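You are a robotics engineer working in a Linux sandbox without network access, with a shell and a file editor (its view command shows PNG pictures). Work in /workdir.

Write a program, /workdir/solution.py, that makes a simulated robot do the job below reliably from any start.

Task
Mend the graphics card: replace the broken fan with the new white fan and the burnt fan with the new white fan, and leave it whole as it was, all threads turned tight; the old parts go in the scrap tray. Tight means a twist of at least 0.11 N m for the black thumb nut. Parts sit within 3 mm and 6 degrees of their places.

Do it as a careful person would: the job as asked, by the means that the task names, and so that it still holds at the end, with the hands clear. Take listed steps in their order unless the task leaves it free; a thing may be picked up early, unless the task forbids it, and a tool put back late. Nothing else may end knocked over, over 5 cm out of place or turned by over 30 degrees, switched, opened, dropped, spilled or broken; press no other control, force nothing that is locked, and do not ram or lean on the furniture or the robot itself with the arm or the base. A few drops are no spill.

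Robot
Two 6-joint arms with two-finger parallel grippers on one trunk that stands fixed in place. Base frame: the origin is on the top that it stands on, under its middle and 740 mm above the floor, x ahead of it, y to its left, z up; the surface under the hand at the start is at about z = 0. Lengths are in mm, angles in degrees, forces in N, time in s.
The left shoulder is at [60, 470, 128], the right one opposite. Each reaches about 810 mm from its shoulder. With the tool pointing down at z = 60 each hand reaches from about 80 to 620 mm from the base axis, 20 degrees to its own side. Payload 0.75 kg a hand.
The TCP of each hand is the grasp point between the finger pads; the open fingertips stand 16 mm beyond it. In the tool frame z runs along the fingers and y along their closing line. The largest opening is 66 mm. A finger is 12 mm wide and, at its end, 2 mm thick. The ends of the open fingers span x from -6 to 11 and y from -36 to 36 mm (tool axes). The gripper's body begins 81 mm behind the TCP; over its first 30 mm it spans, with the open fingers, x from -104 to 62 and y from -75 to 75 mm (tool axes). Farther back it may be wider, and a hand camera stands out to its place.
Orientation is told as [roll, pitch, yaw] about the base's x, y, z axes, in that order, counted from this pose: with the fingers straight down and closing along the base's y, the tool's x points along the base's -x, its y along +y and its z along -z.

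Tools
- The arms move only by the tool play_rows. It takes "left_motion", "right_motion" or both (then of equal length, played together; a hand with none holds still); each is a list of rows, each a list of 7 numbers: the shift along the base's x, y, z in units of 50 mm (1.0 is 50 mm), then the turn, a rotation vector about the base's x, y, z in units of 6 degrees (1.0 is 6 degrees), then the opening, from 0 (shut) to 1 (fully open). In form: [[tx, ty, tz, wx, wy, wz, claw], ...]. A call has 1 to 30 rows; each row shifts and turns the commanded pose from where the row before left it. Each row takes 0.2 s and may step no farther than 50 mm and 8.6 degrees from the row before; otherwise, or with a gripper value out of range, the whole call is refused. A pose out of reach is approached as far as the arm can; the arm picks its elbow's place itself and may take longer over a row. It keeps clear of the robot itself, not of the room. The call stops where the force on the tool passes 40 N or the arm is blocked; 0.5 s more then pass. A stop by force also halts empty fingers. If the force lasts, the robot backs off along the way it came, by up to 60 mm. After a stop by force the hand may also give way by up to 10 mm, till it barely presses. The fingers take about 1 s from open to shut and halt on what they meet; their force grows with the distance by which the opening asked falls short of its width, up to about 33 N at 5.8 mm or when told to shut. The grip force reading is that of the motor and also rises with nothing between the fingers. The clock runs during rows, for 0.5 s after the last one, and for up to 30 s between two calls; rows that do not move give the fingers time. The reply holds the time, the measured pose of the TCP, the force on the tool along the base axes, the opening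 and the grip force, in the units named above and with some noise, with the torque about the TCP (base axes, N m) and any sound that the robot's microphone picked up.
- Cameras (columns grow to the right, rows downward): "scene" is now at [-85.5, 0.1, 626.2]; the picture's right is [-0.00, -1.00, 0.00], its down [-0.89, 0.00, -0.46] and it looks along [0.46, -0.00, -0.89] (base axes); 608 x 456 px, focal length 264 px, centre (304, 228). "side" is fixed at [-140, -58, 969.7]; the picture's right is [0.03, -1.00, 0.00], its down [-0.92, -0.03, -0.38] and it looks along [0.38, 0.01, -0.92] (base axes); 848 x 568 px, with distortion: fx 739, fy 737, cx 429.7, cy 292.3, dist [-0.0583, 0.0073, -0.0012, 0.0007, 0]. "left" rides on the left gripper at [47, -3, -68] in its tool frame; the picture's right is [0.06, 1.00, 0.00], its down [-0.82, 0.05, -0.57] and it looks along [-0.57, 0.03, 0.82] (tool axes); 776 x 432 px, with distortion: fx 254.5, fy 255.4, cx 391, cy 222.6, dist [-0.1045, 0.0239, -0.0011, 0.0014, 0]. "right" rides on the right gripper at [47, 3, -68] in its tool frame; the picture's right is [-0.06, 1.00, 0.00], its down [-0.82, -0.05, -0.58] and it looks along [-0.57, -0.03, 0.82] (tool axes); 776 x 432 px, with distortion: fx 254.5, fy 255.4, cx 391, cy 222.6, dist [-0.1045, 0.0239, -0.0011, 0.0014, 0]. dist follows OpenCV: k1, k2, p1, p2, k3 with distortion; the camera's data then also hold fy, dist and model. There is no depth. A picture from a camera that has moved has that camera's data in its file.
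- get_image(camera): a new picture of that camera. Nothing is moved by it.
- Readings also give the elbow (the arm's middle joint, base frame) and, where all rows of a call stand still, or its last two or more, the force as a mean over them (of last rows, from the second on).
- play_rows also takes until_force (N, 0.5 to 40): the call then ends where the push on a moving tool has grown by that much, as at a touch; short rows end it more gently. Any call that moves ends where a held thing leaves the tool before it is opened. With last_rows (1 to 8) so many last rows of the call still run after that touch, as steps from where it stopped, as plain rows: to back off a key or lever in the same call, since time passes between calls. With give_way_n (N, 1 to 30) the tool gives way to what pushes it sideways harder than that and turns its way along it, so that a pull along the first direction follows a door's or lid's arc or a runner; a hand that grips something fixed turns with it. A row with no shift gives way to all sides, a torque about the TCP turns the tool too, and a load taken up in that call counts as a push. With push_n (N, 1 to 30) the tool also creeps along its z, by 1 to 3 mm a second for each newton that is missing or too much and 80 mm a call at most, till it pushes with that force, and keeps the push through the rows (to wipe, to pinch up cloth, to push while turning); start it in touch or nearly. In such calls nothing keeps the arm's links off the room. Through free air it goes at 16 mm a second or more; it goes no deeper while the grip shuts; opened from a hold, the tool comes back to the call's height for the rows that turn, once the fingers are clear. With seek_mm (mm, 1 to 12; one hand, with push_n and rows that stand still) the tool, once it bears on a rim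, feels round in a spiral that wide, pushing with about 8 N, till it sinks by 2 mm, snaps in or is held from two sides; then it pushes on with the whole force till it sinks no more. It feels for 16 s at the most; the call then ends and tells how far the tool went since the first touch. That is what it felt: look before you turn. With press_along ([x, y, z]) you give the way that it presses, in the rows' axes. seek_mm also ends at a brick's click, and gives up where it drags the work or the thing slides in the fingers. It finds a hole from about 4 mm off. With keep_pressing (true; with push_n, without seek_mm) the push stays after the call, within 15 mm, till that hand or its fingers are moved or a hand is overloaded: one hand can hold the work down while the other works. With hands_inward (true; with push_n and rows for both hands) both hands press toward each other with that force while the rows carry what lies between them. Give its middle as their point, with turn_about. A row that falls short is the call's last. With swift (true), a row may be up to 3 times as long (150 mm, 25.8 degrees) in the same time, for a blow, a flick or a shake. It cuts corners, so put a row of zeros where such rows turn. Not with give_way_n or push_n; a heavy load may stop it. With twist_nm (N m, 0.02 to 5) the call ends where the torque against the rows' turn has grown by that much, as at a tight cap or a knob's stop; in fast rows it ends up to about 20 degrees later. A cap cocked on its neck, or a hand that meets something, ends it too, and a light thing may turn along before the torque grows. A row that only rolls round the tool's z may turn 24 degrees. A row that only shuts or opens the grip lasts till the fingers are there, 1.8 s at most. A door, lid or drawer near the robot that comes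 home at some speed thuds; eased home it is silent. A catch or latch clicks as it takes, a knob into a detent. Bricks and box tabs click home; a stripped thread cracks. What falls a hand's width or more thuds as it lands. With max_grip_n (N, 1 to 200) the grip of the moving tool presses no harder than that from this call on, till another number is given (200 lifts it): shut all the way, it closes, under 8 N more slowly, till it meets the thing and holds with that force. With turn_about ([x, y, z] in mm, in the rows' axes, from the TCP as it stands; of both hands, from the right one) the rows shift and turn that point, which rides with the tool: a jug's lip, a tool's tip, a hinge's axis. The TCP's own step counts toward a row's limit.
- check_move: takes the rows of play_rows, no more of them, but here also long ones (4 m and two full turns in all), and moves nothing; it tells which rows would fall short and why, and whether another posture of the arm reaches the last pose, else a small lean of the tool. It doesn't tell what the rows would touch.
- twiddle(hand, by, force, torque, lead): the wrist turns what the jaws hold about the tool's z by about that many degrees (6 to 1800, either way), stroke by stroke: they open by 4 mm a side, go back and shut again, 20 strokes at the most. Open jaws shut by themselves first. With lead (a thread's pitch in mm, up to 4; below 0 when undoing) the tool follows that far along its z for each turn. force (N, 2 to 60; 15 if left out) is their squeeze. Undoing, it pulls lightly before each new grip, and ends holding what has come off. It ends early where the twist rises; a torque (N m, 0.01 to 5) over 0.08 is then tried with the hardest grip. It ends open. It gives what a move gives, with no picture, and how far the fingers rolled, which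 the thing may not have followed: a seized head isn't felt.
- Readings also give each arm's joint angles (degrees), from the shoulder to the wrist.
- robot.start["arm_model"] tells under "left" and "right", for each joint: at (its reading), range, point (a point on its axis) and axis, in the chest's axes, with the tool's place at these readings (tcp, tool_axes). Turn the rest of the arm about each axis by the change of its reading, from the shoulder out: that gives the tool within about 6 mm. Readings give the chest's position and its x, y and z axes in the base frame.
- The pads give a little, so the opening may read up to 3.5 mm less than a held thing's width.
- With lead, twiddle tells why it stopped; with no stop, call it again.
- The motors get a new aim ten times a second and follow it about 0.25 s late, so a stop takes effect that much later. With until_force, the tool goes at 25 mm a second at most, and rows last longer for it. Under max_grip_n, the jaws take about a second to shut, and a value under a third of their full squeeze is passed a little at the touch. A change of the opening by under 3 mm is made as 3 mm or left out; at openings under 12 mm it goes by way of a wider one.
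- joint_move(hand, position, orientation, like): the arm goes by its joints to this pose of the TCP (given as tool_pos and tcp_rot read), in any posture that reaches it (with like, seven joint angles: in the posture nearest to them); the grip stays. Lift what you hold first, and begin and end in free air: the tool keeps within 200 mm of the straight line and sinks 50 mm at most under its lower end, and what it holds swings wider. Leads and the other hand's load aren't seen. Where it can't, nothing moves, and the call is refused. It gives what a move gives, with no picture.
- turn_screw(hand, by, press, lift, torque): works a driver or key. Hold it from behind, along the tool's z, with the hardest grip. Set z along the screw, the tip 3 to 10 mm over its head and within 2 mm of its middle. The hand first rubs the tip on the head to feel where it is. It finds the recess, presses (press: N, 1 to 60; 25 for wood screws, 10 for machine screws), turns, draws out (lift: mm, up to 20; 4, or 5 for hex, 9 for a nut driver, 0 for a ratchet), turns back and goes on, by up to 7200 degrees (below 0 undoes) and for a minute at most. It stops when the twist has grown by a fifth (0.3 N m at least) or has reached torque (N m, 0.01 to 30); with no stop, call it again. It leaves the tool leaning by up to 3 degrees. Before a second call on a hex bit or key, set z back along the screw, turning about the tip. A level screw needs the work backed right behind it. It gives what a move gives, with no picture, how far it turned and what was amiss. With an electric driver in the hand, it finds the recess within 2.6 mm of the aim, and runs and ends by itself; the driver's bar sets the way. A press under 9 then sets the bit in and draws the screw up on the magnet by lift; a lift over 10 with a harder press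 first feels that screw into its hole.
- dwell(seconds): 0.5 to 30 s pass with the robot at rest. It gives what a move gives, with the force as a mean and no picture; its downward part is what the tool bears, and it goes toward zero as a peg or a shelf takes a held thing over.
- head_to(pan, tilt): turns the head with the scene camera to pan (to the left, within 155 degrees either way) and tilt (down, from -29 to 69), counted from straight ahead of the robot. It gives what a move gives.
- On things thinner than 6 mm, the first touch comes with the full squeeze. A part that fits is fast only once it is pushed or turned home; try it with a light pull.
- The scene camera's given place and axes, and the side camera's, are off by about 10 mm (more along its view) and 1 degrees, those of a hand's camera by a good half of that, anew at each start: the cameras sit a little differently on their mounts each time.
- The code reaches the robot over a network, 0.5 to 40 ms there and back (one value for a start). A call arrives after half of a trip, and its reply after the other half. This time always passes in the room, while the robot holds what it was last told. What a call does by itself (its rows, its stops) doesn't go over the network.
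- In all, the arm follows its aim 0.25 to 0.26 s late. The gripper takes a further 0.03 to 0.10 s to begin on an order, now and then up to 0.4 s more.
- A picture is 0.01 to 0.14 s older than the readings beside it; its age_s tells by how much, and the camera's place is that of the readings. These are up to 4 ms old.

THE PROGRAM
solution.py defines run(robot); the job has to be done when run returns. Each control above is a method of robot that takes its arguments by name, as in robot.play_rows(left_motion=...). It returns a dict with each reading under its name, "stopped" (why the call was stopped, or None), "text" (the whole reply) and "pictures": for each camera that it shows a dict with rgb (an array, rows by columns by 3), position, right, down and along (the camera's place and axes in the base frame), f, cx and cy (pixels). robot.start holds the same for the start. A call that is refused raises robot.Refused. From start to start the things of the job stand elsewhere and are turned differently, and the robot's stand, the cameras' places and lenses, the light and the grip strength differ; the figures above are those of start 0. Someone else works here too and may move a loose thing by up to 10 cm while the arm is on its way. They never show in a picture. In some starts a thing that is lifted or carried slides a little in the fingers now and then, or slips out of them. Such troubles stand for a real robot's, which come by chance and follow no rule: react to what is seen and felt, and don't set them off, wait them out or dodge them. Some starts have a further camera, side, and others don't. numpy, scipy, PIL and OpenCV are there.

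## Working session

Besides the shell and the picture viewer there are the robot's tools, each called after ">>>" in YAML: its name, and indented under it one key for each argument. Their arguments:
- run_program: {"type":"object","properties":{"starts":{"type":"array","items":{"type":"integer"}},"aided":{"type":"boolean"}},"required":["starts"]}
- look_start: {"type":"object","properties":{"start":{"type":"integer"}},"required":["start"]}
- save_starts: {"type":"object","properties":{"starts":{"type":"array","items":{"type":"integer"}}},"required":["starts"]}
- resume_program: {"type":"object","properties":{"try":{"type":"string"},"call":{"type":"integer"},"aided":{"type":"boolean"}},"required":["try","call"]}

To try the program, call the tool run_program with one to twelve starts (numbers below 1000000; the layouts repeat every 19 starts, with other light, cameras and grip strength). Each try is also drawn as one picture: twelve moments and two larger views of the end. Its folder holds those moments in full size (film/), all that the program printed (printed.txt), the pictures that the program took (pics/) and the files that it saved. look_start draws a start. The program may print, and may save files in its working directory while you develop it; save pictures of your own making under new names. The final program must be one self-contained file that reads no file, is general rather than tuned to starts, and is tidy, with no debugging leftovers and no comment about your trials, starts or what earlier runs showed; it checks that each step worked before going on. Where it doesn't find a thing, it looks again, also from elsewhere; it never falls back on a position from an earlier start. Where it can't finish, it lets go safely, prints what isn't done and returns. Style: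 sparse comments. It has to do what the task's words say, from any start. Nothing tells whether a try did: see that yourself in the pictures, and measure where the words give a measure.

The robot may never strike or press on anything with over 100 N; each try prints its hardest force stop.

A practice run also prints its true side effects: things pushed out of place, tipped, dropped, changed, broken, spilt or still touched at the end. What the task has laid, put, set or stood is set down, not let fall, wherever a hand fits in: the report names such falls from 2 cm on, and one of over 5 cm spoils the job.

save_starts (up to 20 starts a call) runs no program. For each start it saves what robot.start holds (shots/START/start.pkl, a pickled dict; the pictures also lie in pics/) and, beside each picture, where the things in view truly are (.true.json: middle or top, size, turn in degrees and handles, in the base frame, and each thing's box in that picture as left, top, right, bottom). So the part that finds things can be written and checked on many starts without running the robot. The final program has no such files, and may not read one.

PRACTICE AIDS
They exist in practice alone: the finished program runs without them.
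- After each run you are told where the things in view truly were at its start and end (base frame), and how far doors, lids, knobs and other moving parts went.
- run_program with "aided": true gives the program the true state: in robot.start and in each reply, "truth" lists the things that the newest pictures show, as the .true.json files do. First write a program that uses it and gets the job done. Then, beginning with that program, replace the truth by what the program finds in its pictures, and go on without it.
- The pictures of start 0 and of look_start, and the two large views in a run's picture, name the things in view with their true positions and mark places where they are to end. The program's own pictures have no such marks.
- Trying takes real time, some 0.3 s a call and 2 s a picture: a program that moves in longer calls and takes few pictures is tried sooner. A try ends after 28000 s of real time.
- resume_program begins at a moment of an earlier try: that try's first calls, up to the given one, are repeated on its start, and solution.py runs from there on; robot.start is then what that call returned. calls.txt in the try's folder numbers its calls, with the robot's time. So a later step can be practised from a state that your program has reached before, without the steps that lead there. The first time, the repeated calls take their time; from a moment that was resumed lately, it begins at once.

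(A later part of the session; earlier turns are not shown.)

View /workdir/runs/002_start0/pics/051_left.png

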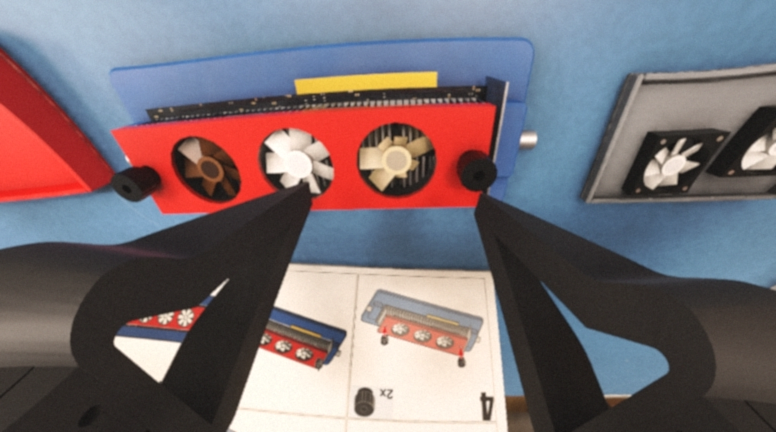

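View /workdir/runs/002_start0/pics/053_left.png

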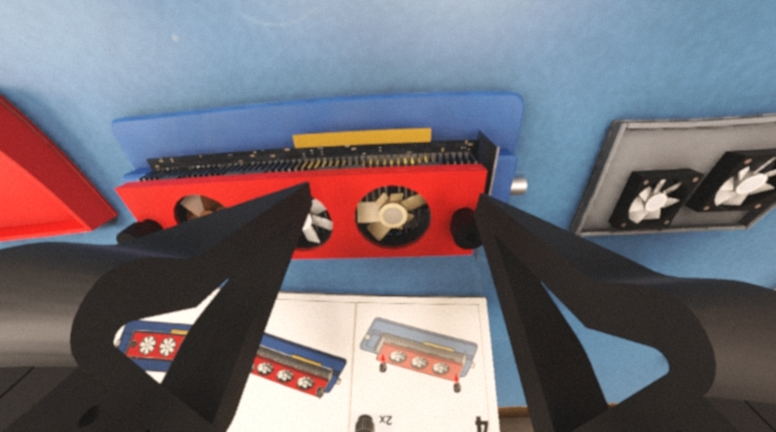

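View /workdir/runs/002_start0/pics/055_left.png

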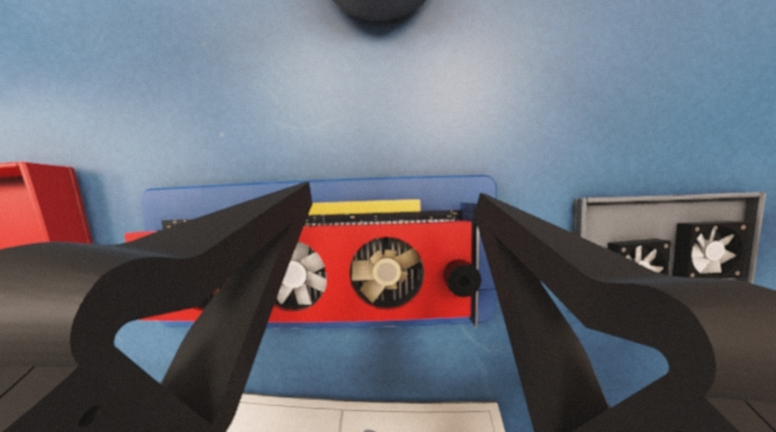

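View /workdir/runs/002_start0/film.png

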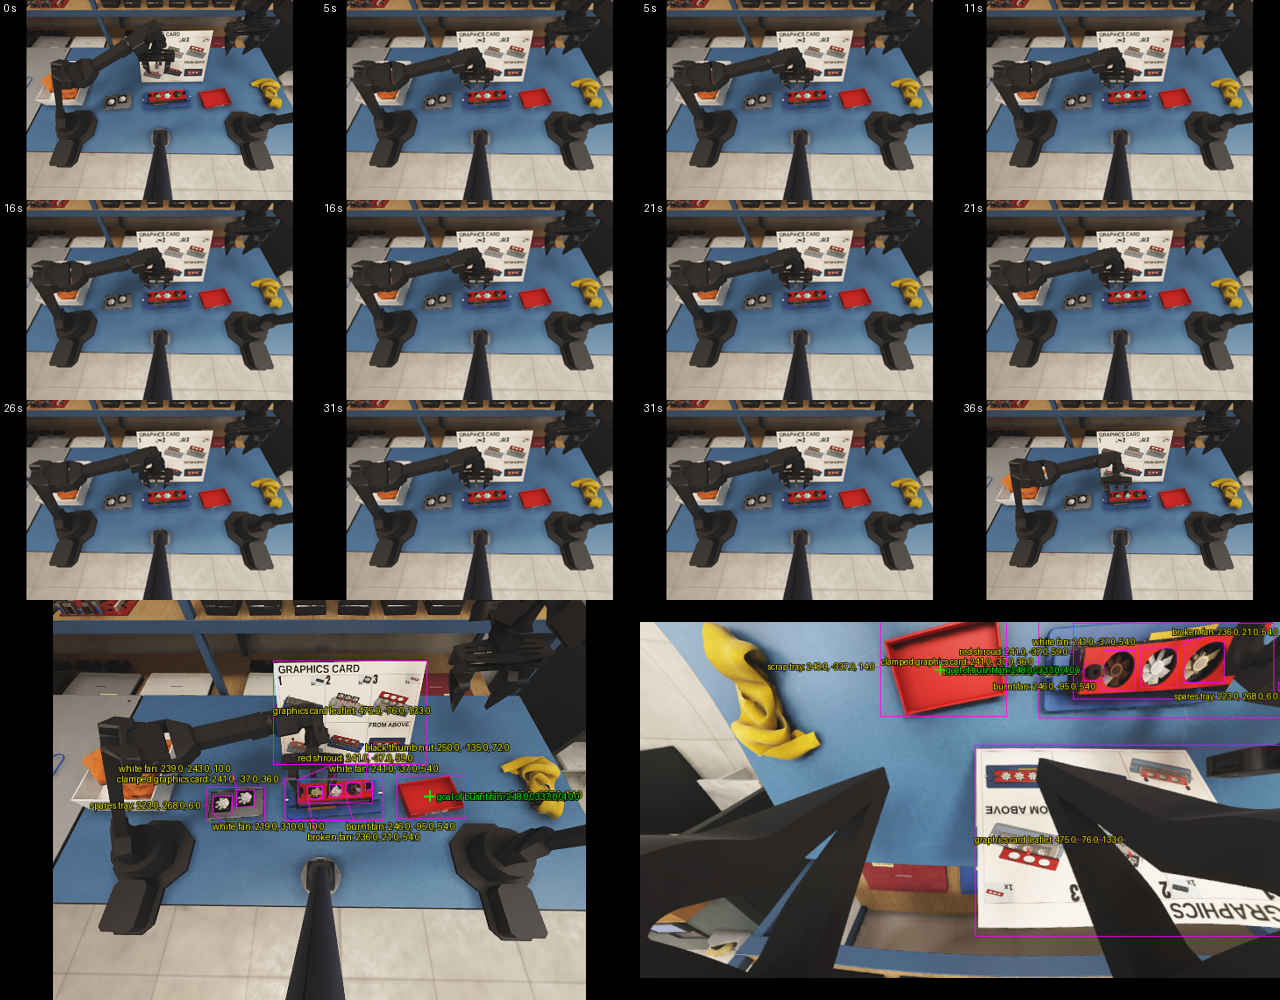

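```bash
cd /workdir; cat > kin.py <<'EOF'
import numpy as np
from scipy.spatial.transform import Rotation as Rot
R0 = np.diag([-1., 1., -1.])
J = [0, 1, 3, 4, 5, 6]
def rv(v): return Rot.from_rotvec(v).as_matrix()
def pose(R, p):
    T = np.eye(4); T[:3,:3] = R; T[:3,3] = p; return T
def read_pose(r, h):
    return pose(Rot.from_euler('xyz', r[h+'_tcp_rot'], degrees=True).as_matrix() @ R0, r[h+'_tool_pos'])
class Kin:
    def __init__(s, start, h):
        m = start['arm_model'][h]
        s.at = np.array(m['at'])[J]; s.pt = np.array(m['point'])[J] + start['chest position']
        s.ax = np.array(m['axis'])[J]; s.ax /= np.linalg.norm(s.ax, axis=1)[:, None]
        s.rng = np.array(m['range'])[J]
        s.T0 = pose(Rot.from_matrix(np.array(m['tool_axes']).T).as_matrix(), np.array(m['tcp']) + start['chest position'])
    def fk(s, q, jac=False):
        T = np.eye(4); A = []; P = []
        for a, p, d in zip(s.ax, s.pt, np.radians(q - s.at)):
            A.append(T[:3,:3] @ a); P.append(T[:3,:3] @ p + T[:3,3])
            R = rv(a*d); T = T @ pose(R, p - R @ p)
        T = T @ s.T0
        if not jac: return T
        A = np.array(A); P = np.array(P)
        return T, np.vstack([np.cross(A, T[:3,3]-P).T, A.T])
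    def ik(s, T, q):
        q = np.array(q, float)
        for _ in range(30):
            F, Jm = s.fk(q, True)
            e = np.r_[T[:3,3]-F[:3,3], Rot.from_matrix(T[:3,:3] @ F[:3,:3].T).as_rotvec()]
            d = np.degrees(np.linalg.solve(Jm, e)); q += d / max(1, abs(d).max()/15)
            if abs(d).max() < 1e-4: break
        return q
EOF
python3 - <<'EOF'
import pickle,re,ast,numpy as np
from kin import *
np.set_printoptions(precision=2,suppress=True,linewidth=200)
st=pickle.load(open('shots/0/start.pkl','rb'))
K=Kin(st,'left'); C=read_pose(st,'left')
for l in open('runs/002_start0/printed.txt'):
    m=re.match(r'(\(.*?\))(\(.*?\)) (\S+) (\[.*?\]) (\[.*?\]) (\[.*?\]) (\[.*?\]) \S+ (\[.*?\])',l)
    if not m: continue
    d,w,t,p,e,f,mo,q=[np.array(ast.literal_eval(x),float) for x in m.groups()]
    C=pose(rv(np.radians(w))@C[:3,:3],C[:3,3]+d); q=q[J]
    T=read_pose({'left_tcp_rot':e,'left_tool_pos':p},'left')
    qc=K.ik(C,q); qm=K.ik(T,q); F,Jm=K.fk(q,True)
    tau=Jm[:3].T@f/1000+Jm[3:].T@mo
    print(d,'fkerr',F[:3,3]-p,'cmd-q',qc-qm,'tau',tau)
EOF
```

```text
[0. 0. 0.] fkerr [-0.75 -0.55 -0.1 ] cmd-q [ 0.02  0.07 -0.12 -0.14  0.1  -0.02] tau [-0.18 -0.51 -0.38 -0.11 -0.06  0.02]
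[0. 0. 0.] fkerr [-0.75 -0.55 -0.1 ] cmd-q [ 0.02  0.07 -0.12 -0.14  0.1  -0.02] tau [-0.08  0.5   0.26 -0.1   0.   -0.01]
[-50.   0.   0.] fkerr [-0.17 -0.2   0.03] cmd-q [ 0.14 -0.7   0.05  0.11  0.16  0.36] tau [ 0.47 -0.74 -2.63  0.19 -2.1  -0.09]
[0. 0. 0.] fkerr [-0.14 -0.39 -0.29] cmd-q [ 0.13 -0.76  0.09  0.15  0.07  0.26] tau [ 0.27 -0.17 -2.36  0.12 -2.19 -0.1 ]
[  0.   0. -60.] fkerr [-0.34 -0.08 -0.  ] cmd-q [ 0.14 -0.37 -0.37  0.14  0.14  0.14] tau [-0.06 -0.77 -2.87  0.01 -2.05 -0.06]
[0. 0. 0.] fkerr [-0.38  0.01  0.29] cmd-q [ 0.15 -0.3  -0.57  0.1   0.37  0.16] tau [-0.03 -0.29 -2.47 -0.01 -1.95 -0.07]
[1. 0. 0.] fkerr [-0.28 -0.09  0.19] cmd-q [ 0.04 -0.18 -0.74  0.1   0.43  0.04] tau [ 0.18  0.3  -0.98  0.08 -1.04 -0.06]
[1. 0. 0.] fkerr [-0.18 -0.09  0.09] cmd-q [-0.08 -0.09 -0.88  0.1   0.47 -0.08] tau [ 0.15  0.05 -1.23  0.14 -1.07 -0.03]
[1. 0. 0.] fkerr [-0.18 -0.09 -0.01] cmd-q [-0.23  0.03 -1.05  0.18  0.56 -0.23] tau [-0.09  0.45 -0.69  0.05 -0.85  0.01]
[1. 0. 0.] fkerr [-0.18 -0.09 -0.21] cmd-q [-0.34  0.12 -1.16  0.18  0.58 -0.34] tau [ 0.11  0.64 -0.03  0.11 -0.43  0.06]
[1. 0. 0.] fkerr [-0.31  0.04 -0.3 ] cmd-q [-0.42  0.15 -1.18  0.13  0.45 -0.41] tau [-0.02  1.43  1.21  0.07  0.2   0.06]
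[1. 0. 0.] fkerr [-0.17 -0.41  0.01] cmd-q [-0.52  0.26 -1.33  0.12  0.48 -0.52] tau [0.43 1.44 1.1  0.25 0.13 0.09]
[-1.  0.  0.] fkerr [-0.29 -0.36  0.65] cmd-q [-0.4   0.16 -1.13  0.13  0.38 -0.4 ] tau [-0.12  1.45  1.01  0.02  0.04  0.1 ]
[-1.  0.  0.] fkerr [-0.69 -0.26  0.45] cmd-q [-0.27  0.13 -1.03  0.18  0.45 -0.27] tau [-0.15  0.47 -0.54 -0.01 -0.64  0.04]
[-1.  0.  0.] fkerr [-0.79 -0.36  0.45] cmd-q [-0.15  0.05 -0.91  0.19  0.4  -0.15] tau [ 0.3   0.42 -0.77  0.2  -0.84  0.01]
[-1.  0.  0.] fkerr [-0.66 -0.58  0.34] cmd-q [-0.05 -0.06 -0.72  0.19  0.31 -0.05] tau [ 0.25 -0.04 -1.45  0.13 -1.17 -0.01]
[-1.  0.  0.] fkerr [-0.8  -0.14 -0.18] cmd-q [ 0.08 -0.09 -0.66  0.15  0.38  0.08] tau [-0.28 -0.18 -1.81 -0.11 -1.42 -0.04]
[-1.  0.  0.] fkerr [-0.8  -0.14 -0.18] cmd-q [ 0.19 -0.18 -0.52  0.16  0.33  0.18] tau [-0.27 -0.42 -2.32 -0.09 -1.7  -0.1 ]
[0. 1. 0.] fkerr [-0.27 -0.1   0.6 ] cmd-q [ 0.05 -0.41 -0.44  0.23  0.29  0.05] tau [-0.02 -0.37 -2.45 -0.02 -1.84 -0.11]
[0. 1. 0.] fkerr [-0.39 -0.32  0.75] cmd-q [ 0.03 -0.39 -0.38  0.23  0.21  0.03] tau [-0.13  0.15 -2.09 -0.   -1.85 -0.06]
[0. 1. 0.] fkerr [-0.47  0.1  -0.4 ] cmd-q [-0.02 -0.52 -0.24  0.23  0.21 -0.03] tau [-0.09 -0.58 -2.64 -0.02 -1.93 -0.03]
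[0. 1. 0.] fkerr [-0.54 -0.09 -0.19] cmd-q [-0.05 -0.48 -0.37  0.23  0.29 -0.06] tau [ 0.31  0.1  -2.14  0.17 -1.84 -0.03]
[0. 1. 0.] fkerr [-0.26 -0.2  -0.35] cmd-q [-0.12 -0.44 -0.27  0.22  0.16 -0.13] tau [ 0.25  0.01 -2.22  0.13 -1.82  0.05]
[0. 1. 0.] fkerr [-0.33 -0.    0.11] cmd-q [-0.17 -0.4  -0.24  0.22  0.09 -0.17] tau [-0.18 -0.14 -2.27 -0.06 -1.82  0.02]
[ 0. -1.  0.] fkerr [-0.33 -0.    0.01] cmd-q [-0.12 -0.19 -0.56  0.22  0.2  -0.13] tau [-0.11 -0.19 -1.5   0.01 -1.16 -0.  ]
[ 0. -1.  0.] fkerr [-0.33 -0.   -0.09] cmd-q [-0.08  0.02 -0.88  0.23  0.31 -0.08] tau [-0.15  0.58  0.09 -0.05 -0.29 -0.06]
[ 0. -1.  0.] fkerr [-0.33 -0.   -0.19] cmd-q [-0.02  0.3  -1.32  0.19  0.55 -0.02] tau [-0.09  0.65  1.05 -0.05  0.5  -0.05]
[ 0. -1.  0.] fkerr [-0.38  0.03 -0.26] cmd-q [ 0.05  0.5  -1.42  0.15  0.55  0.04] tau [-0.15  0.54  1.62 -0.04  1.03 -0.05]
[ 0. -1.  0.] fkerr [-0.49 -0.01 -0.49] cmd-q [ 0.1   0.73 -1.35  0.17  0.47  0.09] tau [-0.03  1.08  1.82 -0.    0.92 -0.07]
[ 0. -1.  0.] fkerr [-0.27 -0.35 -0.02] cmd-q [ 0.12  0.97 -1.43  0.19  0.53  0.12] tau [ 0.35  0.89  2.35  0.16  1.52 -0.08]
[ 0.  0. -1.] fkerr [-0.37 -0.15 -0.12] cmd-q [ 0.13  0.93 -1.15  0.19  0.3   0.12] tau [-0.12  0.67  2.02 -0.01  1.44 -0.04]
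[ 0.  0. -1.] fkerr [-0.31 -0.   -0.14] cmd-q [ 0.11  0.93 -0.95  0.2   0.33  0.1 ] tau [-0.25 -0.11  0.99 -0.12  0.94 -0.09]
[ 0.  0. -1.] fkerr [ 0.17  0.28 -0.45] cmd-q [ 0.07  0.94 -0.72  0.22  0.3   0.06] tau [-0.03 -0.13  0.14 -0.06  0.25 -0.07]
[ 0.  0. -1.] fkerr [ 0.23  0.23 -0.16] cmd-q [ 0.09  0.87 -0.48  0.18  0.22  0.08] tau [ 0.24 -0.54 -0.82  0.09 -0.35 -0.07]
[ 0.  0. -1.] fkerr [0.23 0.33 0.04] cmd-q [ 0.08  0.86 -0.31  0.18  0.06  0.17] tau [-0.26 -1.08 -0.98 -0.09 -0.21 -0.03]
[ 0.  0. -1.] fkerr [0.26 0.31 0.14] cmd-q [ 0.06  0.9  -0.2   0.24  0.05  0.14] tau [-0.28 -1.11 -0.59 -0.14  0.16 -0.03]
[0. 0. 1.] fkerr [0.26 0.31 0.34] cmd-q [ 0.06  0.89 -0.41  0.24  0.27  0.14] tau [-0.24 -0.84 -0.43 -0.1   0.11 -0.03]
[0. 0. 1.] fkerr [0.36 0.01 0.54] cmd-q [ 0.08  0.85 -0.57  0.18  0.34  0.17] tau [-0.25 -0.89 -0.58 -0.13 -0.04 -0.05]
[0. 0. 1.] fkerr [-0.33 -0.43 -0.19] cmd-q [ 0.06  0.86 -0.81  0.22  0.47  0.15] tau [-0.4  -0.33 -0.04 -0.18  0.1  -0.06]
[0. 0. 1.] fkerr [-0.28 -0.49 -0.18] cmd-q [ 0.07  0.85 -0.99  0.21  0.43  0.16] tau [-0.13  0.16  1.11 -0.09  0.82 -0.1 ]
[0. 0. 1.] fkerr [-0.21 -0.46 -0.18] cmd-q [ 0.04  0.85 -1.18  0.24  0.53  0.13] tau [-0.1   0.27  0.74 -0.03  0.44 -0.08]
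[0. 0. 1.] fkerr [-0.26 -0.15 -0.21] cmd-q [ 0.05  0.83 -1.13  0.19  0.37  0.15] tau [-0.13  0.86  2.31 -0.04  1.46 -0.03]
[  0.   0. -45.] fkerr [-0.42 -0.11  0.26] cmd-q [ 0.07  1.44 -1.06  0.2   0.46  0.13] tau [-0.26 -0.73 -0.63 -0.12 -0.12 -0.05]
[-30.   0.   0.] fkerr [ 0.15 -0.17  0.15] cmd-q [ 0.06 -0.17 -0.7   0.3   0.34  0.11] tau [-0.33 -0.29 -2.47 -0.18 -1.76 -0.05]
[0. 0. 0.] fkerr [-0.32 -0.38  0.37] cmd-q [-0.26  1.58 -1.96  0.53  1.03 -0.69] tau [ 0.85  0.6   2.26 -0.21  1.58  0.06]
```

```bash
cd /workdir; cat > base.py <<'EOF'
import numpy as np, pickle, time, cv2
from scipy.spatial.transform import Rotation as Rot
np.set_printoptions(precision=2,suppress=True,linewidth=200)
EOF
sed -n '3,$p' kin.py >> base.py; cat >> base.py <<'EOF'
LOG = []
def lg(v): return Rot.from_matrix(v).as_rotvec()
def down(p, yaw=0, pitch=0, roll=0):
    return pose(rv([0,0,np.radians(yaw)]) @ rv([0,np.radians(pitch),0]) @ rv([np.radians(roll),0,0]) @ R0, p)
class Arm:
    def __init__(s, robot, h):
        s.robot, s.h = robot, h
        s.kin = Kin(robot.start if 'arm_model' in robot.start else pickle.load(open('/workdir/shots/0/start.pkl','rb')), h); s.take(robot.start); s.cmd = s.T.copy(); s.g = s.r[h+'_grip_width']/66
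    def take(s, r):
        s.r = r; s.T = read_pose(r, s.h); s.q = s.kin.ik(s.T, np.array(r[s.h+'_joint angles'])[J]); return r
    def play(s, poses, g=None, **kw):
        if g is not None: s.g = g
        rows = []
        for T in poses:
            rows.append([float(x) for x in np.r_[(T[:3,3]-s.cmd[:3,3])/50, np.degrees(lg(T[:3,:3] @ s.cmd[:3,:3].T))/6, s.g]]); s.cmd = T.copy()
        for i in range(0, len(rows), 30):
            r = s.take(s.robot.play_rows(**{s.h+'_motion': rows[i:i+30]}, **kw))
            if r['stopped']:
                print('STOPPED', r['stopped']); s.cmd = s.T.copy(); break
        return r
    def line(s, A, B, v=30, w=7):
        d = B[:3,3]-A[:3,3]; a = lg(B[:3,:3] @ A[:3,:3].T)
        n = int(max(1, np.ceil(np.linalg.norm(d)/v), np.ceil(np.degrees(np.linalg.norm(a))/w)))
        return [pose(rv(a*k/n) @ A[:3,:3], A[:3,3]+d*k/n) for k in range(1, n+1)]
    def move(s, T, g=None, v=30, **kw):
        return s.play(s.line(s.cmd, T, v), g, **kw)
    def err(s, T):
        return np.r_[s.T[:3,3]-T[:3,3], np.degrees(lg(s.T[:3,:3] @ T[:3,:3].T))]
    def snap(s, tag='', cam=None):
        p = s.robot.get_image(camera=cam or s.h)
        LOG.append(dict(tag=tag, h=s.h, cam=cam or s.h, pic=p['pictures'][cam or s.h], T=s.T.copy(), q=s.q.copy(), w=s.r[s.h+'_grip_width'], truth=p.get('truth')))
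        return p['pictures'][cam or s.h]
def save(): pickle.dump(LOG, open('log.pkl','wb'))
EOF
cat base.py > solution.py; cat >> solution.py <<'EOF'
def run(robot):
    a = Arm(robot, 'left')
    t0=time.time()
    T = down([230, 10, 150], -85)
    a.move(T); print(a.err(T), a.q)
    for g in (1, .75, .5, .25, 0, 1):
        a.play([a.cmd]*4, g); a.snap('fing')
    db = np.array([.3,.8,.7,.3,.25,.4])
    rng = np.random.default_rng(0)
    for mode in range(3):
      for i in range(4):
        T = down(np.array([235, 0, 125])+rng.uniform(-10,10,3), -85)
        qs = a.kin.ik(T, a.q); off = np.zeros(6)
        a.move(T); print('mode', mode, 'plain', a.err(T))
        for it in range(3):
            amps = [np.linspace(2, .4, 9), np.linspace(3,.3,14), np.linspace(2,.4,9)][mode]
            seq = []
            for k, A in enumerate(amps):
                seq += [a.kin.fk(qs+off+db*A*(-1)**k*np.array([1,1,-1,1,1,1]))]*[2,1,1][mode]
            a.play(seq+[a.kin.fk(qs+off)])
            print('   ', a.err(T), a.q-qs, off)
            off -= a.q-qs
        a.snap('dither')
    print(time.time()-t0, a.r['time_s'])
    save()
EOF
```

```text
(no output)
```

>>> run_program:
  starts: [0]
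  aided: true

```text
start 0: the program ran to its end; ended at 149 s after 73 calls; force stops 0; side effects: none; picture: runs/003_start0/film.png
truly, at the start (base frame, mm): clamped graphics card middle [241.0, -37.0, 36.0], turned -85.0 degrees; white fan middle [219.0, 310.0, 10.0], turned -85.0 degrees; white fan middle [241.0, -37.0, 54.0], turned -85.0 degrees; white fan middle [239.0, 243.0, 10.0], turned -173.0 degrees; red shroud middle [241.0, -37.0, 59.0], turned -85.0 degrees; black thumb nut middle [232.0, 62.0, 72.0], turned -85.0 degrees; black thumb nut middle [250.0, -135.0, 72.0], turned -85.0 degrees; broken fan middle [236.0, 21.0, 54.0], turned -85.0 degrees; burnt fan middle [246.0, -95.0, 54.0], turned -85.0 degrees; vga scrap top [248.0, -337.0, 4.0], turned -79.0 degrees; graphics card leaflet middle [475.0, -76.0, 133.0], turned -89.0 degrees; scrap tray middle [248.0, -337.0, 14.0], turned -79.0 degrees; spares tray middle [223.0, 268.0, 6.0], turned -85.0 degrees
truly, at the end (base frame, mm): clamped graphics card middle [241.0, -37.0, 36.0], turned -85.0 degrees; white fan middle [219.0, 310.0, 10.0], turned -85.0 degrees; white fan middle [241.0, -37.0, 54.0], turned -85.0 degrees; white fan middle [239.0, 243.0, 10.0], turned -173.0 degrees; red shroud middle [241.0, -37.0, 59.0], turned -85.0 degrees; black thumb nut middle [232.0, 62.0, 72.0], turned -85.0 degrees; black thumb nut middle [250.0, -135.0, 72.0], turned -85.0 degrees; broken fan middle [236.0, 21.0, 54.0], turned -85.0 degrees; burnt fan middle [246.0, -95.0, 54.0], turned -85.0 degrees; vga scrap top [248.0, -337.0, 4.0], turned -79.0 degrees; graphics card leaflet middle [475.0, -76.0, 133.0], turned -89.0 degrees; spares tray middle [223.0, 268.0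, 6.0], turned -85.0 degrees; scrap tray middle [248.0, -337.0, 14.0], turned -79.0 degrees
  -0.34] [ 0.57 -0.17 -0.1  -1.42 -1.37  0.62]
    [-1.11  0.34 -0.53  0.2   0.02 -0.1 ] [ 0.13  0.01  0.09 -0.05  0.1   0.04] [ 0.61 -0.13  0.25 -1.47 -1.57  0.97]
mode 1 plain [-4.49  4.85  2.73  0.48  1.45 -0.09]
    [-1.69  4.95 -2.07  1.05  1.8   0.02] [-0.54  0.15  0.17  1.33  1.29 -0.69] [0. 0. 0. 0. 0. 0.]
    [ 0.31  0.05 -0.87  0.19  0.12 -0.1 ] [-0.05  0.21 -0.19  0.04  0.2  -0.16] [ 0.54 -0.15 -0.17 -1.33 -1.29  0.69]
    [-0.29 -0.55  2.03 -0.39 -0.13 -0.1 ] [ 0.05 -0.29  0.1   0.01 -0.22 -0.05] [ 0.59 -0.36  0.02 -1.37 -1.49  0.85]
mode 1 plain [-3.09  1.09 -6.04  1.06  1.7  -0.28]
    [-0.39  3.99 -3.04  0.94  1.89 -0.08] [-0.7   0.41 -0.07  1.44  1.21 -0.93] [0. 0. 0. 0. 0. 0.]
    [-0.79 -0.11  0.16  0.    0.    0.  ] [ 0.09 -0.04  0.04  0.    0.    0.09] [ 0.7  -0.41  0.07 -1.44 -1.21  0.93]
    [-0.19  0.59  2.66 -0.19 -0.12 -0.1 ] [ 0.02 -0.37  0.11 -0.05  0.04 -0.08] [ 0.61 -0.37  0.04 -1.44 -1.21  0.84]
mode 2 plain [-2.21  5.03  1.86  0.46  1.55  0.21]
    [-1.91  2.73 -2.64  0.84  1.88 -0.08] [-0.48  0.49 -0.29  1.45  1.27 -0.65] [0. 0. 0. 0. 0. 0.]
    [ 3.19  1.13 -2.24  0.09  0.11  0.2 ] [-0.41  0.16  0.16  0.07 -0.2  -0.22] [ 0.48 -0.49  0.29 -1.45 -1.27  0.65]
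    [-1.41  1.83  0.36  0.39  0.13 -0.1 ] [ 0.08 -0.19  0.25 -0.01  0.35 -0.02] [ 0.89 -0.64  0.13 -1.52 -1.07  0.87]
mode 2 plain [-0.72  1.69  1.49  0.57  1.56  0.01]
    [-1.72  2.59 -1.61  0.63  1.96  0.01] [-0.56  0.4  -0.33  1.58  1.26 -0.68] [0. 0. 0. 0. 0. 0.]
    [ 2.68  1.99 -1.11  0.2   0.02  0.  ] [-0.35 -0.02  0.24 -0.06 -0.03 -0.34] [ 0.56 -0.4   0.33 -1.58 -1.26  0.68]
    [-0.52  0.49 -1.81  0.29  0.13  0.  ] [0.03 0.15 0.1  0.01 0.07 0.03] [ 0.9  -0.38  0.09 -1.52 -1.23  1.02]
mode 2 plain [1.33 4.72 4.9  0.28 1.33 0.1 ]
    [-0.17  5.22 -1.8   0.95  1.79  0.02] [-0.72  0.14  0.13  1.32  1.27 -0.85] [0. 0. 0. 0. 0. 0.]
    [ 1.63 -1.08 -0.7  -0.01  0.1   0.1 ] [-0.17  0.41 -0.56  0.1   0.18 -0.08] [ 0.72 -0.14 -0.13 -1.32 -1.27  0.85]
    [-0.47  1.22 -0.7   0.39  0.13  0.1 ] [ 0.01  0.05  0.05 -0.01  0.31  0.11] [ 0.89 -0.55  0.43 -1.42 -1.44  0.93]
mode 2 plain [-2.03  1.49 -4.    0.75  1.77  0.01]
    [-1.83  2.49 -2.    0.73  1.97 -0.19] [-0.53  0.49 -0.42  1.57  1.33 -0.88] [0. 0. 0. 0. 0. 0.]
    [ 3.17  1.29 -1.7   0.19  0.12  0.3 ] [-0.41  0.21 -0.02  0.04  0.03 -0.11] [ 0.53 -0.49  0.42 -1.57 -1.33  0.88]
    [-0.33 -0.51 -0.1  -0.09 -0.11  0.  ] [ 0.08 -0.01  0.04 -0.07 -0.15  0.09] [ 0.94 -0.7   0.44 -1.61 -1.37  0.99]
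113.34708738327026 148.7
```

```bash
cd /workdir; d=$(ls -d runs/* | tail -1); ls $d; cat $d/printed.txt
```

```text
calls.txt
film
film.png
log.pkl
pics
printed.txt
solution.py
[ 2.2   2.6  -5.4   1.2   2.12  0.92] [ 68.72  28.63  64.94   1.54  88.36 -15.47]
mode 0 plain [-2.34  5.6   3.08  0.72  1.97  0.51]
    [-0.84  2.3  -2.52  0.84  1.88  0.12] [-0.58  0.68 -0.64  1.46  1.43 -0.62] [0. 0. 0. 0. 0. 0.]
    [ 0.36 -0.7   1.98 -0.18 -0.22 -0.2 ] [ 0.04 -0.07 -0.26 -0.14  0.08 -0.14] [ 0.58 -0.68  0.64 -1.46 -1.43  0.62]
    [-0.34  2.2  -1.22  0.37  0.33 -0.1 ] [-0.12 -0.09  0.4   0.18  0.16 -0.24] [ 0.53 -0.6   0.9  -1.32 -1.51  0.76]
mode 0 plain [ 3.07  2.13 -5.46  1.04  1.9   0.02]
    [ 0.37  2.33 -0.86  0.75  1.77  0.01] [-0.7   0.58 -0.78  1.41  1.51 -0.82] [0. 0. 0. 0. 0. 0.]
    [-1.23  1.33 -0.46  0.19  0.12  0.  ] [ 0.06 -0.19  0.4   0.05  0.01  0.06] [ 0.7  -0.58  0.78 -1.41 -1.51  0.82]
    [ 0.57  0.03  1.54 -0.1  -0.01  0.  ] [-0.07 -0.08 -0.17  0.03  0.15 -0.08] [ 0.64 -0.39  0.37 -1.45 -1.52  0.76]
mode 0 plain [-2.63  4.11  3.23  0.65  1.67  0.31]
    [-1.03  3.01 -1.47  0.94  1.89  0.02] [-0.58  0.55 -0.61  1.42  1.63 -0.71] [0. 0. 0. 0. 0. 0.]
    [-0.03  0.51  0.23 -0.12  0.19 -0.  ] [-0.11 -0.15  0.2   0.22 -0.1  -0.13] [ 0.58 -0.55  0.61 -1.42 -1.63  0.71]
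    [-0.13  1.11 -0.37  0.3   0.03  0.  ] [ 0.   -0.01  0.09 -0.08  0.21  0.01] [ 0.69 -0.4   0.41 -1.64 -1.53  0.84]
mode 0 plain [-2.6   1.48  6.65 -0.    1.2   0.  ]
    [-1.2   3.88 -1.35  0.93  1.99  0.02] [-0.64  0.39 -0.37  1.5   1.59 -0.81] [0. 0. 0. 0. 0. 0.]
    [ 0.8   0.28 -0.05 -0.09 -0.11 -0.1 ] [-0.07 -0.09  0.16 -0.07 -0.19 -0.16] [ 0.64 -0.39  0.37 -1.5  -1.59  0.81]
    [ 0.3  -1.32  0.25 -0.09 -0.11 -0.2 ] [ 0.05  0.19 -0.37 -0.07  0.05 -0.14] [ 0.71 -0.3   0.21 -1.43 -1.4   0.97]
mode 1 plain [-0.15  5.53  2.01  0.57  1.55 -0.09]
    [-1.05  2.63 -4.09  0.74  1.87  0.11] [-0.57  0.54 -0.12  1.48  0.95 -0.54] [0. 0. 0. 0. 0. 0.]
    [ 0.65 -0.17  2.31 -0.19 -0.12  0.  ] [-0.05 -0.12 -0.23 -0.04  0.13 -0.04] [ 0.57 -0.54  0.12 -1.48 -0.95  0.54]
    [ 0.25  1.13 -0.99  0.3   0.03 -0.1 ] [-0.04  0.03  0.15 -0.08  0.12 -0.13] [ 0.62 -0.41  0.35 -1.43 -1.08  0.58]
mode 1 plain [ 1.69  2.64 -5.33  0.95  1.79  0.12]
    [-1.81  4.84 -1.83  1.04  1.9   0.12] [-0.57  0.17  0.1   1.42  1.37 -0.62] [0. 0. 0. 0. 0. 0.]
    [ 0.39 -0.66  2.17 -0.2  -0.02 -0.3 ] [-0.04 -0.04 -0.35  0.05  0.2  -0.34] [ 0.57 -0.17 -0.1  -1.42 -1.37  0.62]
    [-1.11  0.34 -0.53  0.2   0.02 -0.1 ] [ 0.13  0.01  0.09 -0.05  0.1   0.04] [ 0.61 -0.13  0.25 -1.47 -1.57  0.97]
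mode 1 plain [-4.49  4.85  2.73  0.48  1.45 -0.09]
    [-1.69  4.95 -2.07  1.05  1.8   0.02] [-0.54  0.15  0.17  1.33  1.29 -0.69] [0. 0. 0. 0. 0. 0.]
    [ 0.31  0.05 -0.87  0.19  0.12 -0.1 ] [-0.05  0.21 -0.19  0.04  0.2  -0.16] [ 0.54 -0.15 -0.17 -1.33 -1.29  0.69]
    [-0.29 -0.55  2.03 -0.39 -0.13 -0.1 ] [ 0.05 -0.29  0.1   0.01 -0.22 -0.05] [ 0.59 -0.36  0.02 -1.37 -1.49  0.85]
mode 1 plain [-3.09  1.09 -6.04  1.06  1.7  -0.28]
    [-0.39  3.99 -3.04  0.94  1.89 -0.08] [-0.7   0.41 -0.07  1.44  1.21 -0.93] [0. 0. 0. 0. 0. 0.]
    [-0.79 -0.11  0.16  0.    0.    0.  ] [ 0.09 -0.04  0.04  0.    0.    0.09] [ 0.7  -0.41  0.07 -1.44 -1.21  0.93]
    [-0.19  0.59  2.66 -0.19 -0.12 -0.1 ] [ 0.02 -0.37  0.11 -0.05  0.04 -0.08] [ 0.61 -0.37  0.04 -1.44 -1.21  0.84]
mode 2 plain [-2.21  5.03  1.86  0.46  1.55  0.21]
    [-1.91  2.73 -2.64  0.84  1.88 -0.08] [-0.48  0.49 -0.29  1.45  1.27 -0.65] [0. 0. 0. 0. 0. 0.]
    [ 3.19  1.13 -2.24  0.09  0.11  0.2 ] [-0.41  0.16  0.16  0.07 -0.2  -0.22] [ 0.48 -0.49  0.29 -1.45 -1.27  0.65]
    [-1.41  1.83  0.36  0.39  0.13 -0.1 ] [ 0.08 -0.19  0.25 -0.01  0.35 -0.02] [ 0.89 -0.64  0.13 -1.52 -1.07  0.87]
mode 2 plain [-0.72  1.69  1.49  0.57  1.56  0.01]
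    [-1.72  2.59 -1.61  0.63  1.96  0.01] [-0.56  0.4  -0.33  1.58  1.26 -0.68] [0. 0. 0. 0. 0. 0.]
    [ 2.68  1.99 -1.11  0.2   0.02  0.  ] [-0.35 -0.02  0.24 -0.06 -0.03 -0.34] [ 0.56 -0.4   0.33 -1.58 -1.26  0.68]
    [-0.52  0.49 -1.81  0.29  0.13  0.  ] [0.03 0.15 0.1  0.01 0.07 0.03] [ 0.9  -0.38  0.09 -1.52 -1.23  1.02]
mode 2 plain [1.33 4.72 4.9  0.28 1.33 0.1 ]
    [-0.17  5.22 -1.8   0.95  1.79  0.02] [-0.72  0.14  0.13  1.32  1.27 -0.85] [0. 0. 0. 0. 0. 0.]
    [ 1.63 -1.08 -0.7  -0.01  0.1   0.1 ] [-0.17  0.41 -0.56  0.1   0.18 -0.08] [ 0.72 -0.14 -0.13 -1.32 -1.27  0.85]
    [-0.47  1.22 -0.7   0.39  0.13  0.1 ] [ 0.01  0.05  0.05 -0.01  0.31  0.11] [ 0.89 -0.55  0.43 -1.42 -1.44  0.93]
mode 2 plain [-2.03  1.49 -4.    0.75  1.77  0.01]
    [-1.83  2.49 -2.    0.73  1.97 -0.19] [-0.53  0.49 -0.42  1.57  1.33 -0.88] [0. 0. 0. 0. 0. 0.]
    [ 3.17  1.29 -1.7   0.19  0.12  0.3 ] [-0.41  0.21 -0.02  0.04  0.03 -0.11] [ 0.53 -0.49  0.42 -1.57 -1.33  0.88]
    [-0.33 -0.51 -0.1  -0.09 -0.11  0.  ] [ 0.08 -0.01  0.04 -0.07 -0.15  0.09] [ 0.94 -0.7   0.44 -1.61 -1.37  0.99]
113.34708738327026 148.7
```

```bash
cd /workdir; python3 - <<'EOF'
import pickle,cv2,numpy as np
L=pickle.load(open('runs/003_start0/log.pkl','rb'))
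ims=[l['pic']['rgb'][...,::-1] for l in L]
print([l['w'] for l in L[:6]])
cv2.imwrite('v/a.png',np.vstack([np.hstack([ims[0],ims[1]]),np.hstack([ims[2],ims[3]]),np.hstack([ims[4],ims[8]])]))
EOF
```

```text
[66.0, 50.0, 33.0, 15.9, 0.0, 66.0]
```

View /workdir/v/a.png

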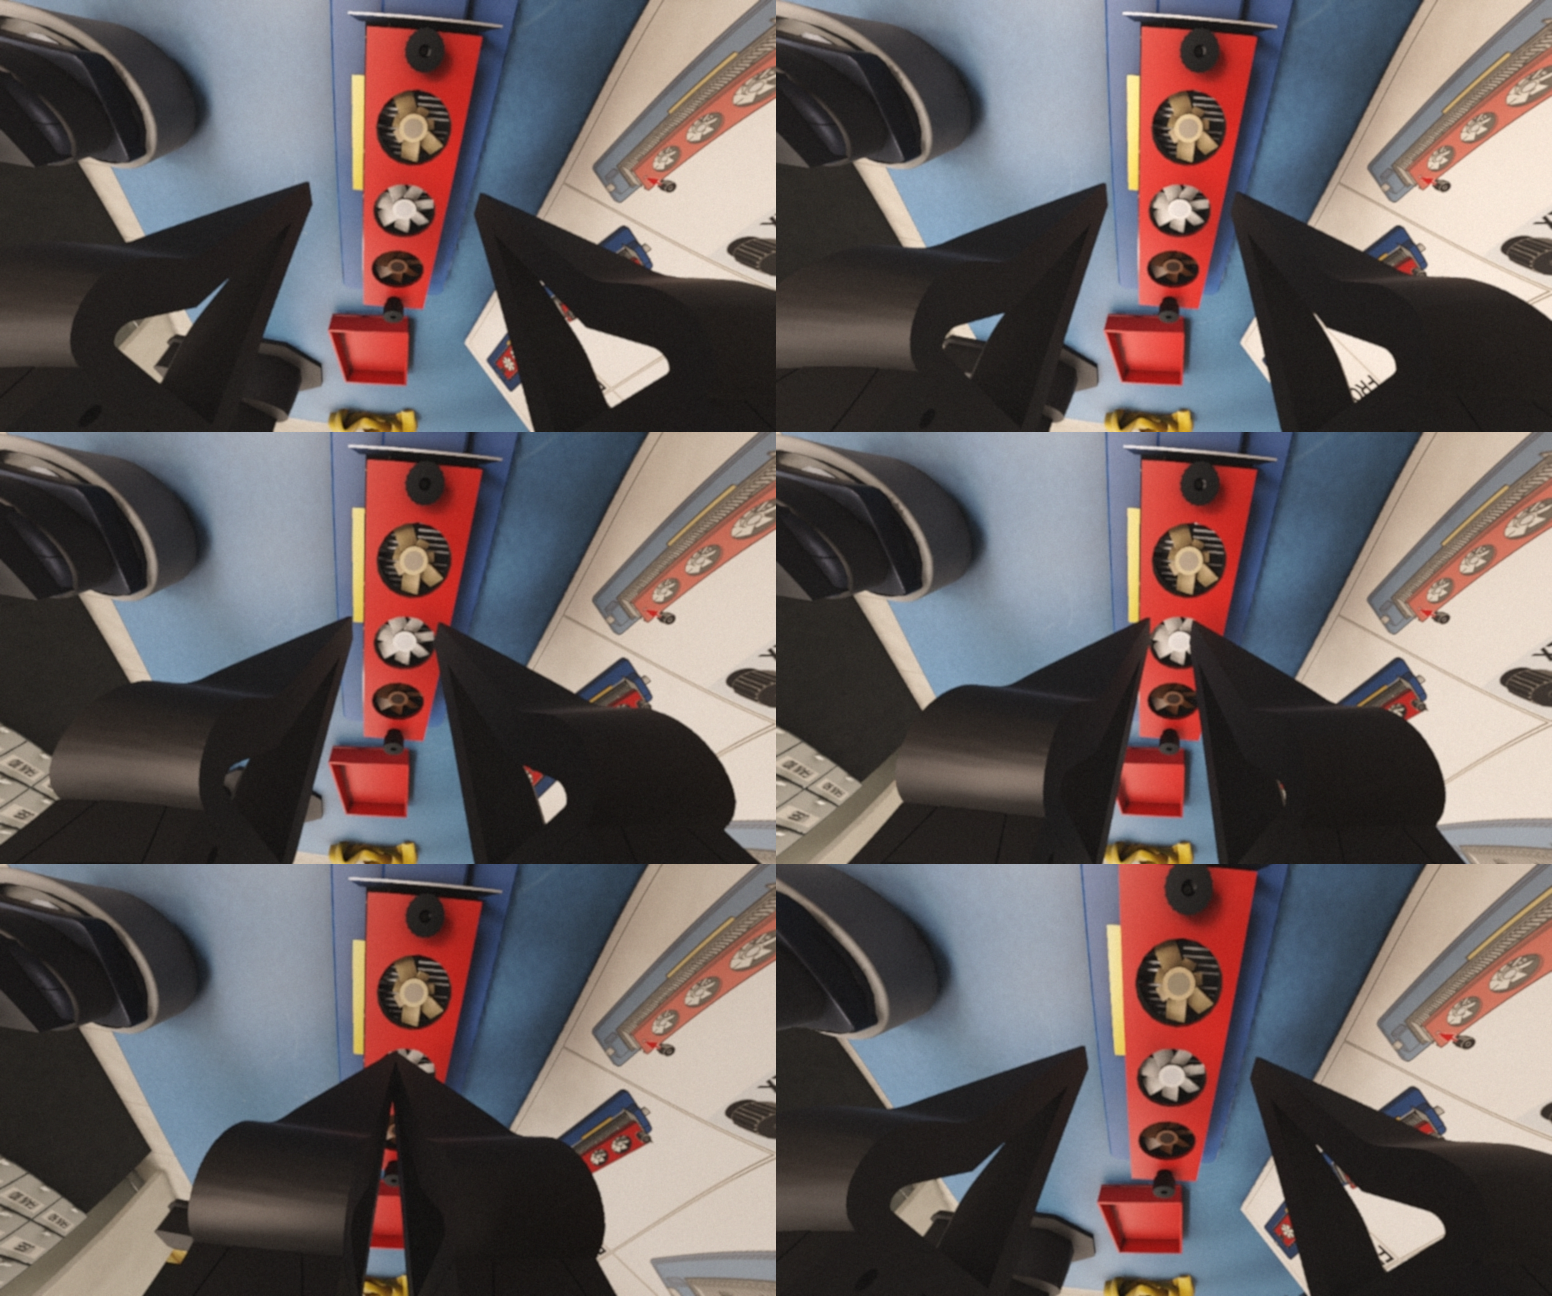

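```bash
cd /workdir; cat > vis.py <<'EOF'
from scipy import ndimage as ndi
def inv(T): return pose(T[:3,:3].T, -T[:3,:3].T @ T[:3,3])
def app(T, P): return np.asarray(P, float) @ T[:3,:3].T + T[:3,3]
def flat(x, y, z, yaw): return pose(rv([0,0,np.radians(yaw)]), [x,y,z])
def twist(x): return pose(rv(x[3:]), x[:3])
class View:
    def __init__(s, pic):
        s.rgb = np.asarray(pic['rgb']); s.im = s.rgb.astype(np.float32)
        s.f = np.array([pic['f'], pic.get('fy', pic['f'])], float); s.c = np.array([pic['cx'], pic['cy']], float)
        s.dist = np.array(pic.get('dist', np.zeros(5)), float)
        s.T = pose(Rot.from_matrix(np.array([pic['right'], pic['down'], pic['along']]).T).as_matrix(), pic['position'])
    def proj(s, P):
        z = np.maximum(P[...,2], 1e-3); x = P[...,0]/z; y = P[...,1]/z
        k1,k2,p1,p2,k3 = s.dist; r2 = np.minimum(x*x+y*y, 9); d = 1+r2*(k1+r2*(k2+r2*k3))
        return np.stack([x*d+2*p1*x*y+p2*(r2+2*x*x), y*d+p1*(r2+2*y*y)+2*p2*x*y], -1)*s.f+s.c
    def ray(s, uv):
        uv = np.asarray(uv, float); n = (uv-s.c)/s.f; P = np.concatenate([n, np.ones_like(n[...,:1])], -1)
        for _ in range(25): P[...,:2] += (uv-s.proj(P))/s.f
        return P
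def seg(a, b, n, step=3):
    a, b = np.array(a, float), np.array(b, float); L = np.linalg.norm(b-a); k = max(1, int(round(L/step)))
    u = (np.arange(k)+.5)/k
    return np.hstack([a+u[:,None]*(b-a), np.tile((b-a)/L, (k,1)), np.tile(n, (k,1))])
def ring(c, r, sign=1, k=36):
    a = np.arange(k)*2*np.pi/k; n = np.c_[np.cos(a), np.sin(a), 0*a]
    return np.hstack([np.array(c)+r*n, np.c_[-n[:,1], n[:,0], 0*a], sign*n])
def sample(im, uv):
    return cv2.remap(im, uv[...,0].astype(np.float32), uv[...,1].astype(np.float32), cv2.INTER_LINEAR, borderMode=cv2.BORDER_REPLICATE)
def normals(v, X, E):
    P = app(X, E[:,:3]); uv = v.proj(P)
    t = v.proj(P+.2*E[:,3:6]@X[:3,:3].T)-uv; t /= np.linalg.norm(t, axis=1)[:,None]+1e-9
    n = np.c_[t[:,1], -t[:,0]]
    o = v.proj(P+.2*E[:,6:9]@X[:3,:3].T)-uv
    return uv, n*np.where((n*o).sum(1) < 0, -1, 1)[:,None], t
def search(ch, uv, n, t, R):
    d = np.arange(-R-1.5, R+1.51, .5)
    prof = sum(sample(ch, uv[:,None]+d[None,:,None]*n[:,None]+k*t[:,None]) for k in (-1,0,1))/3
    g = -ndi.gaussian_filter1d(prof, 1.5, axis=1, order=1, mode='nearest')*2
    sc = g*np.exp(-.5*(d/(R+1))**2)
    sc[:,1:-1] *= (g[:,1:-1] >= g[:,2:]) & (g[:,1:-1] >= g[:,:-2])
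    i = sc[:,2:-2].argmax(1)+2; k = np.arange(len(uv))
    a, b, c = g[k,i-1], g[k,i], g[k,i+1]
    return d[i]+.25*np.clip((a-c)/np.minimum(a-2*b+c, -1e-6), -1, 1), np.where(sc[k,i] > 0, b, 0)
EOF
cat > dev.py <<'EOF'
exec(open('/workdir/base.py').read()); exec(open('/workdir/vis.py').read())
from scipy.optimize import least_squares
def draw(v, X, E, scale=2, col=(0,255,0), im=None):
    if im is None: im = cv2.resize(v.rgb[...,::-1], None, fx=scale, fy=scale, interpolation=cv2.INTER_CUBIC)
    for p in (v.proj(app(X, E[:,:3]))+.5)*scale-.5:
        if abs(p).max()<5000: cv2.circle(im, tuple(int(round(x*16)) for x in p), 14, col, -1, cv2.LINE_AA, 4)
    return im
def truth(l, name):
    t = l['truth']; t = t['things'] if isinstance(t, dict) else t
    return [x for x in t if x['name']==name]
EOF
python3 - <<'EOF'
exec(open('dev.py').read())
L=pickle.load(open('runs/003_start0/log.pkl','rb'))
C=flat(241,-37,0,-85)
def shroud(r=21.5,hl=108,hw=29,z=63):
    return np.vstack([seg([-hl,-hw,z],[hl,-hw,z],[0,-1,0]),seg([-hl,hw,z],[hl,hw,z],[0,1,0]),seg([-hl,-hw,z],[-hl,hw,z],[-1,0,0]),seg([hl,-hw,z],[hl,hw,z],[1,0,0])]+[ring([x,0,z],r,-1) for x in(-58,0,58)])
l=L[0]; v=View(l['pic']); print(inv(l['T'])@v.T)
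cv2.imwrite('v/a.png',draw(v,inv(v.T)@C,shroud()))
c=L[8]['pic']['rgb'][:330,300:540,::-1]; c2=L[0]['pic']['rgb'][:330,300:540,::-1]
cv2.imwrite('v/b.png',cv2.resize(np.hstack([c,c2]),None,fx=3.5,fy=3.5,interpolation=cv2.INTER_CUBIC))
EOF
```

```text
[[  0.06  -0.82  -0.57  47.26]
 [  1.     0.05   0.03  -3.64]
 [ -0.    -0.58   0.82 -70.16]
 [  0.     0.     0.     1.  ]]
```

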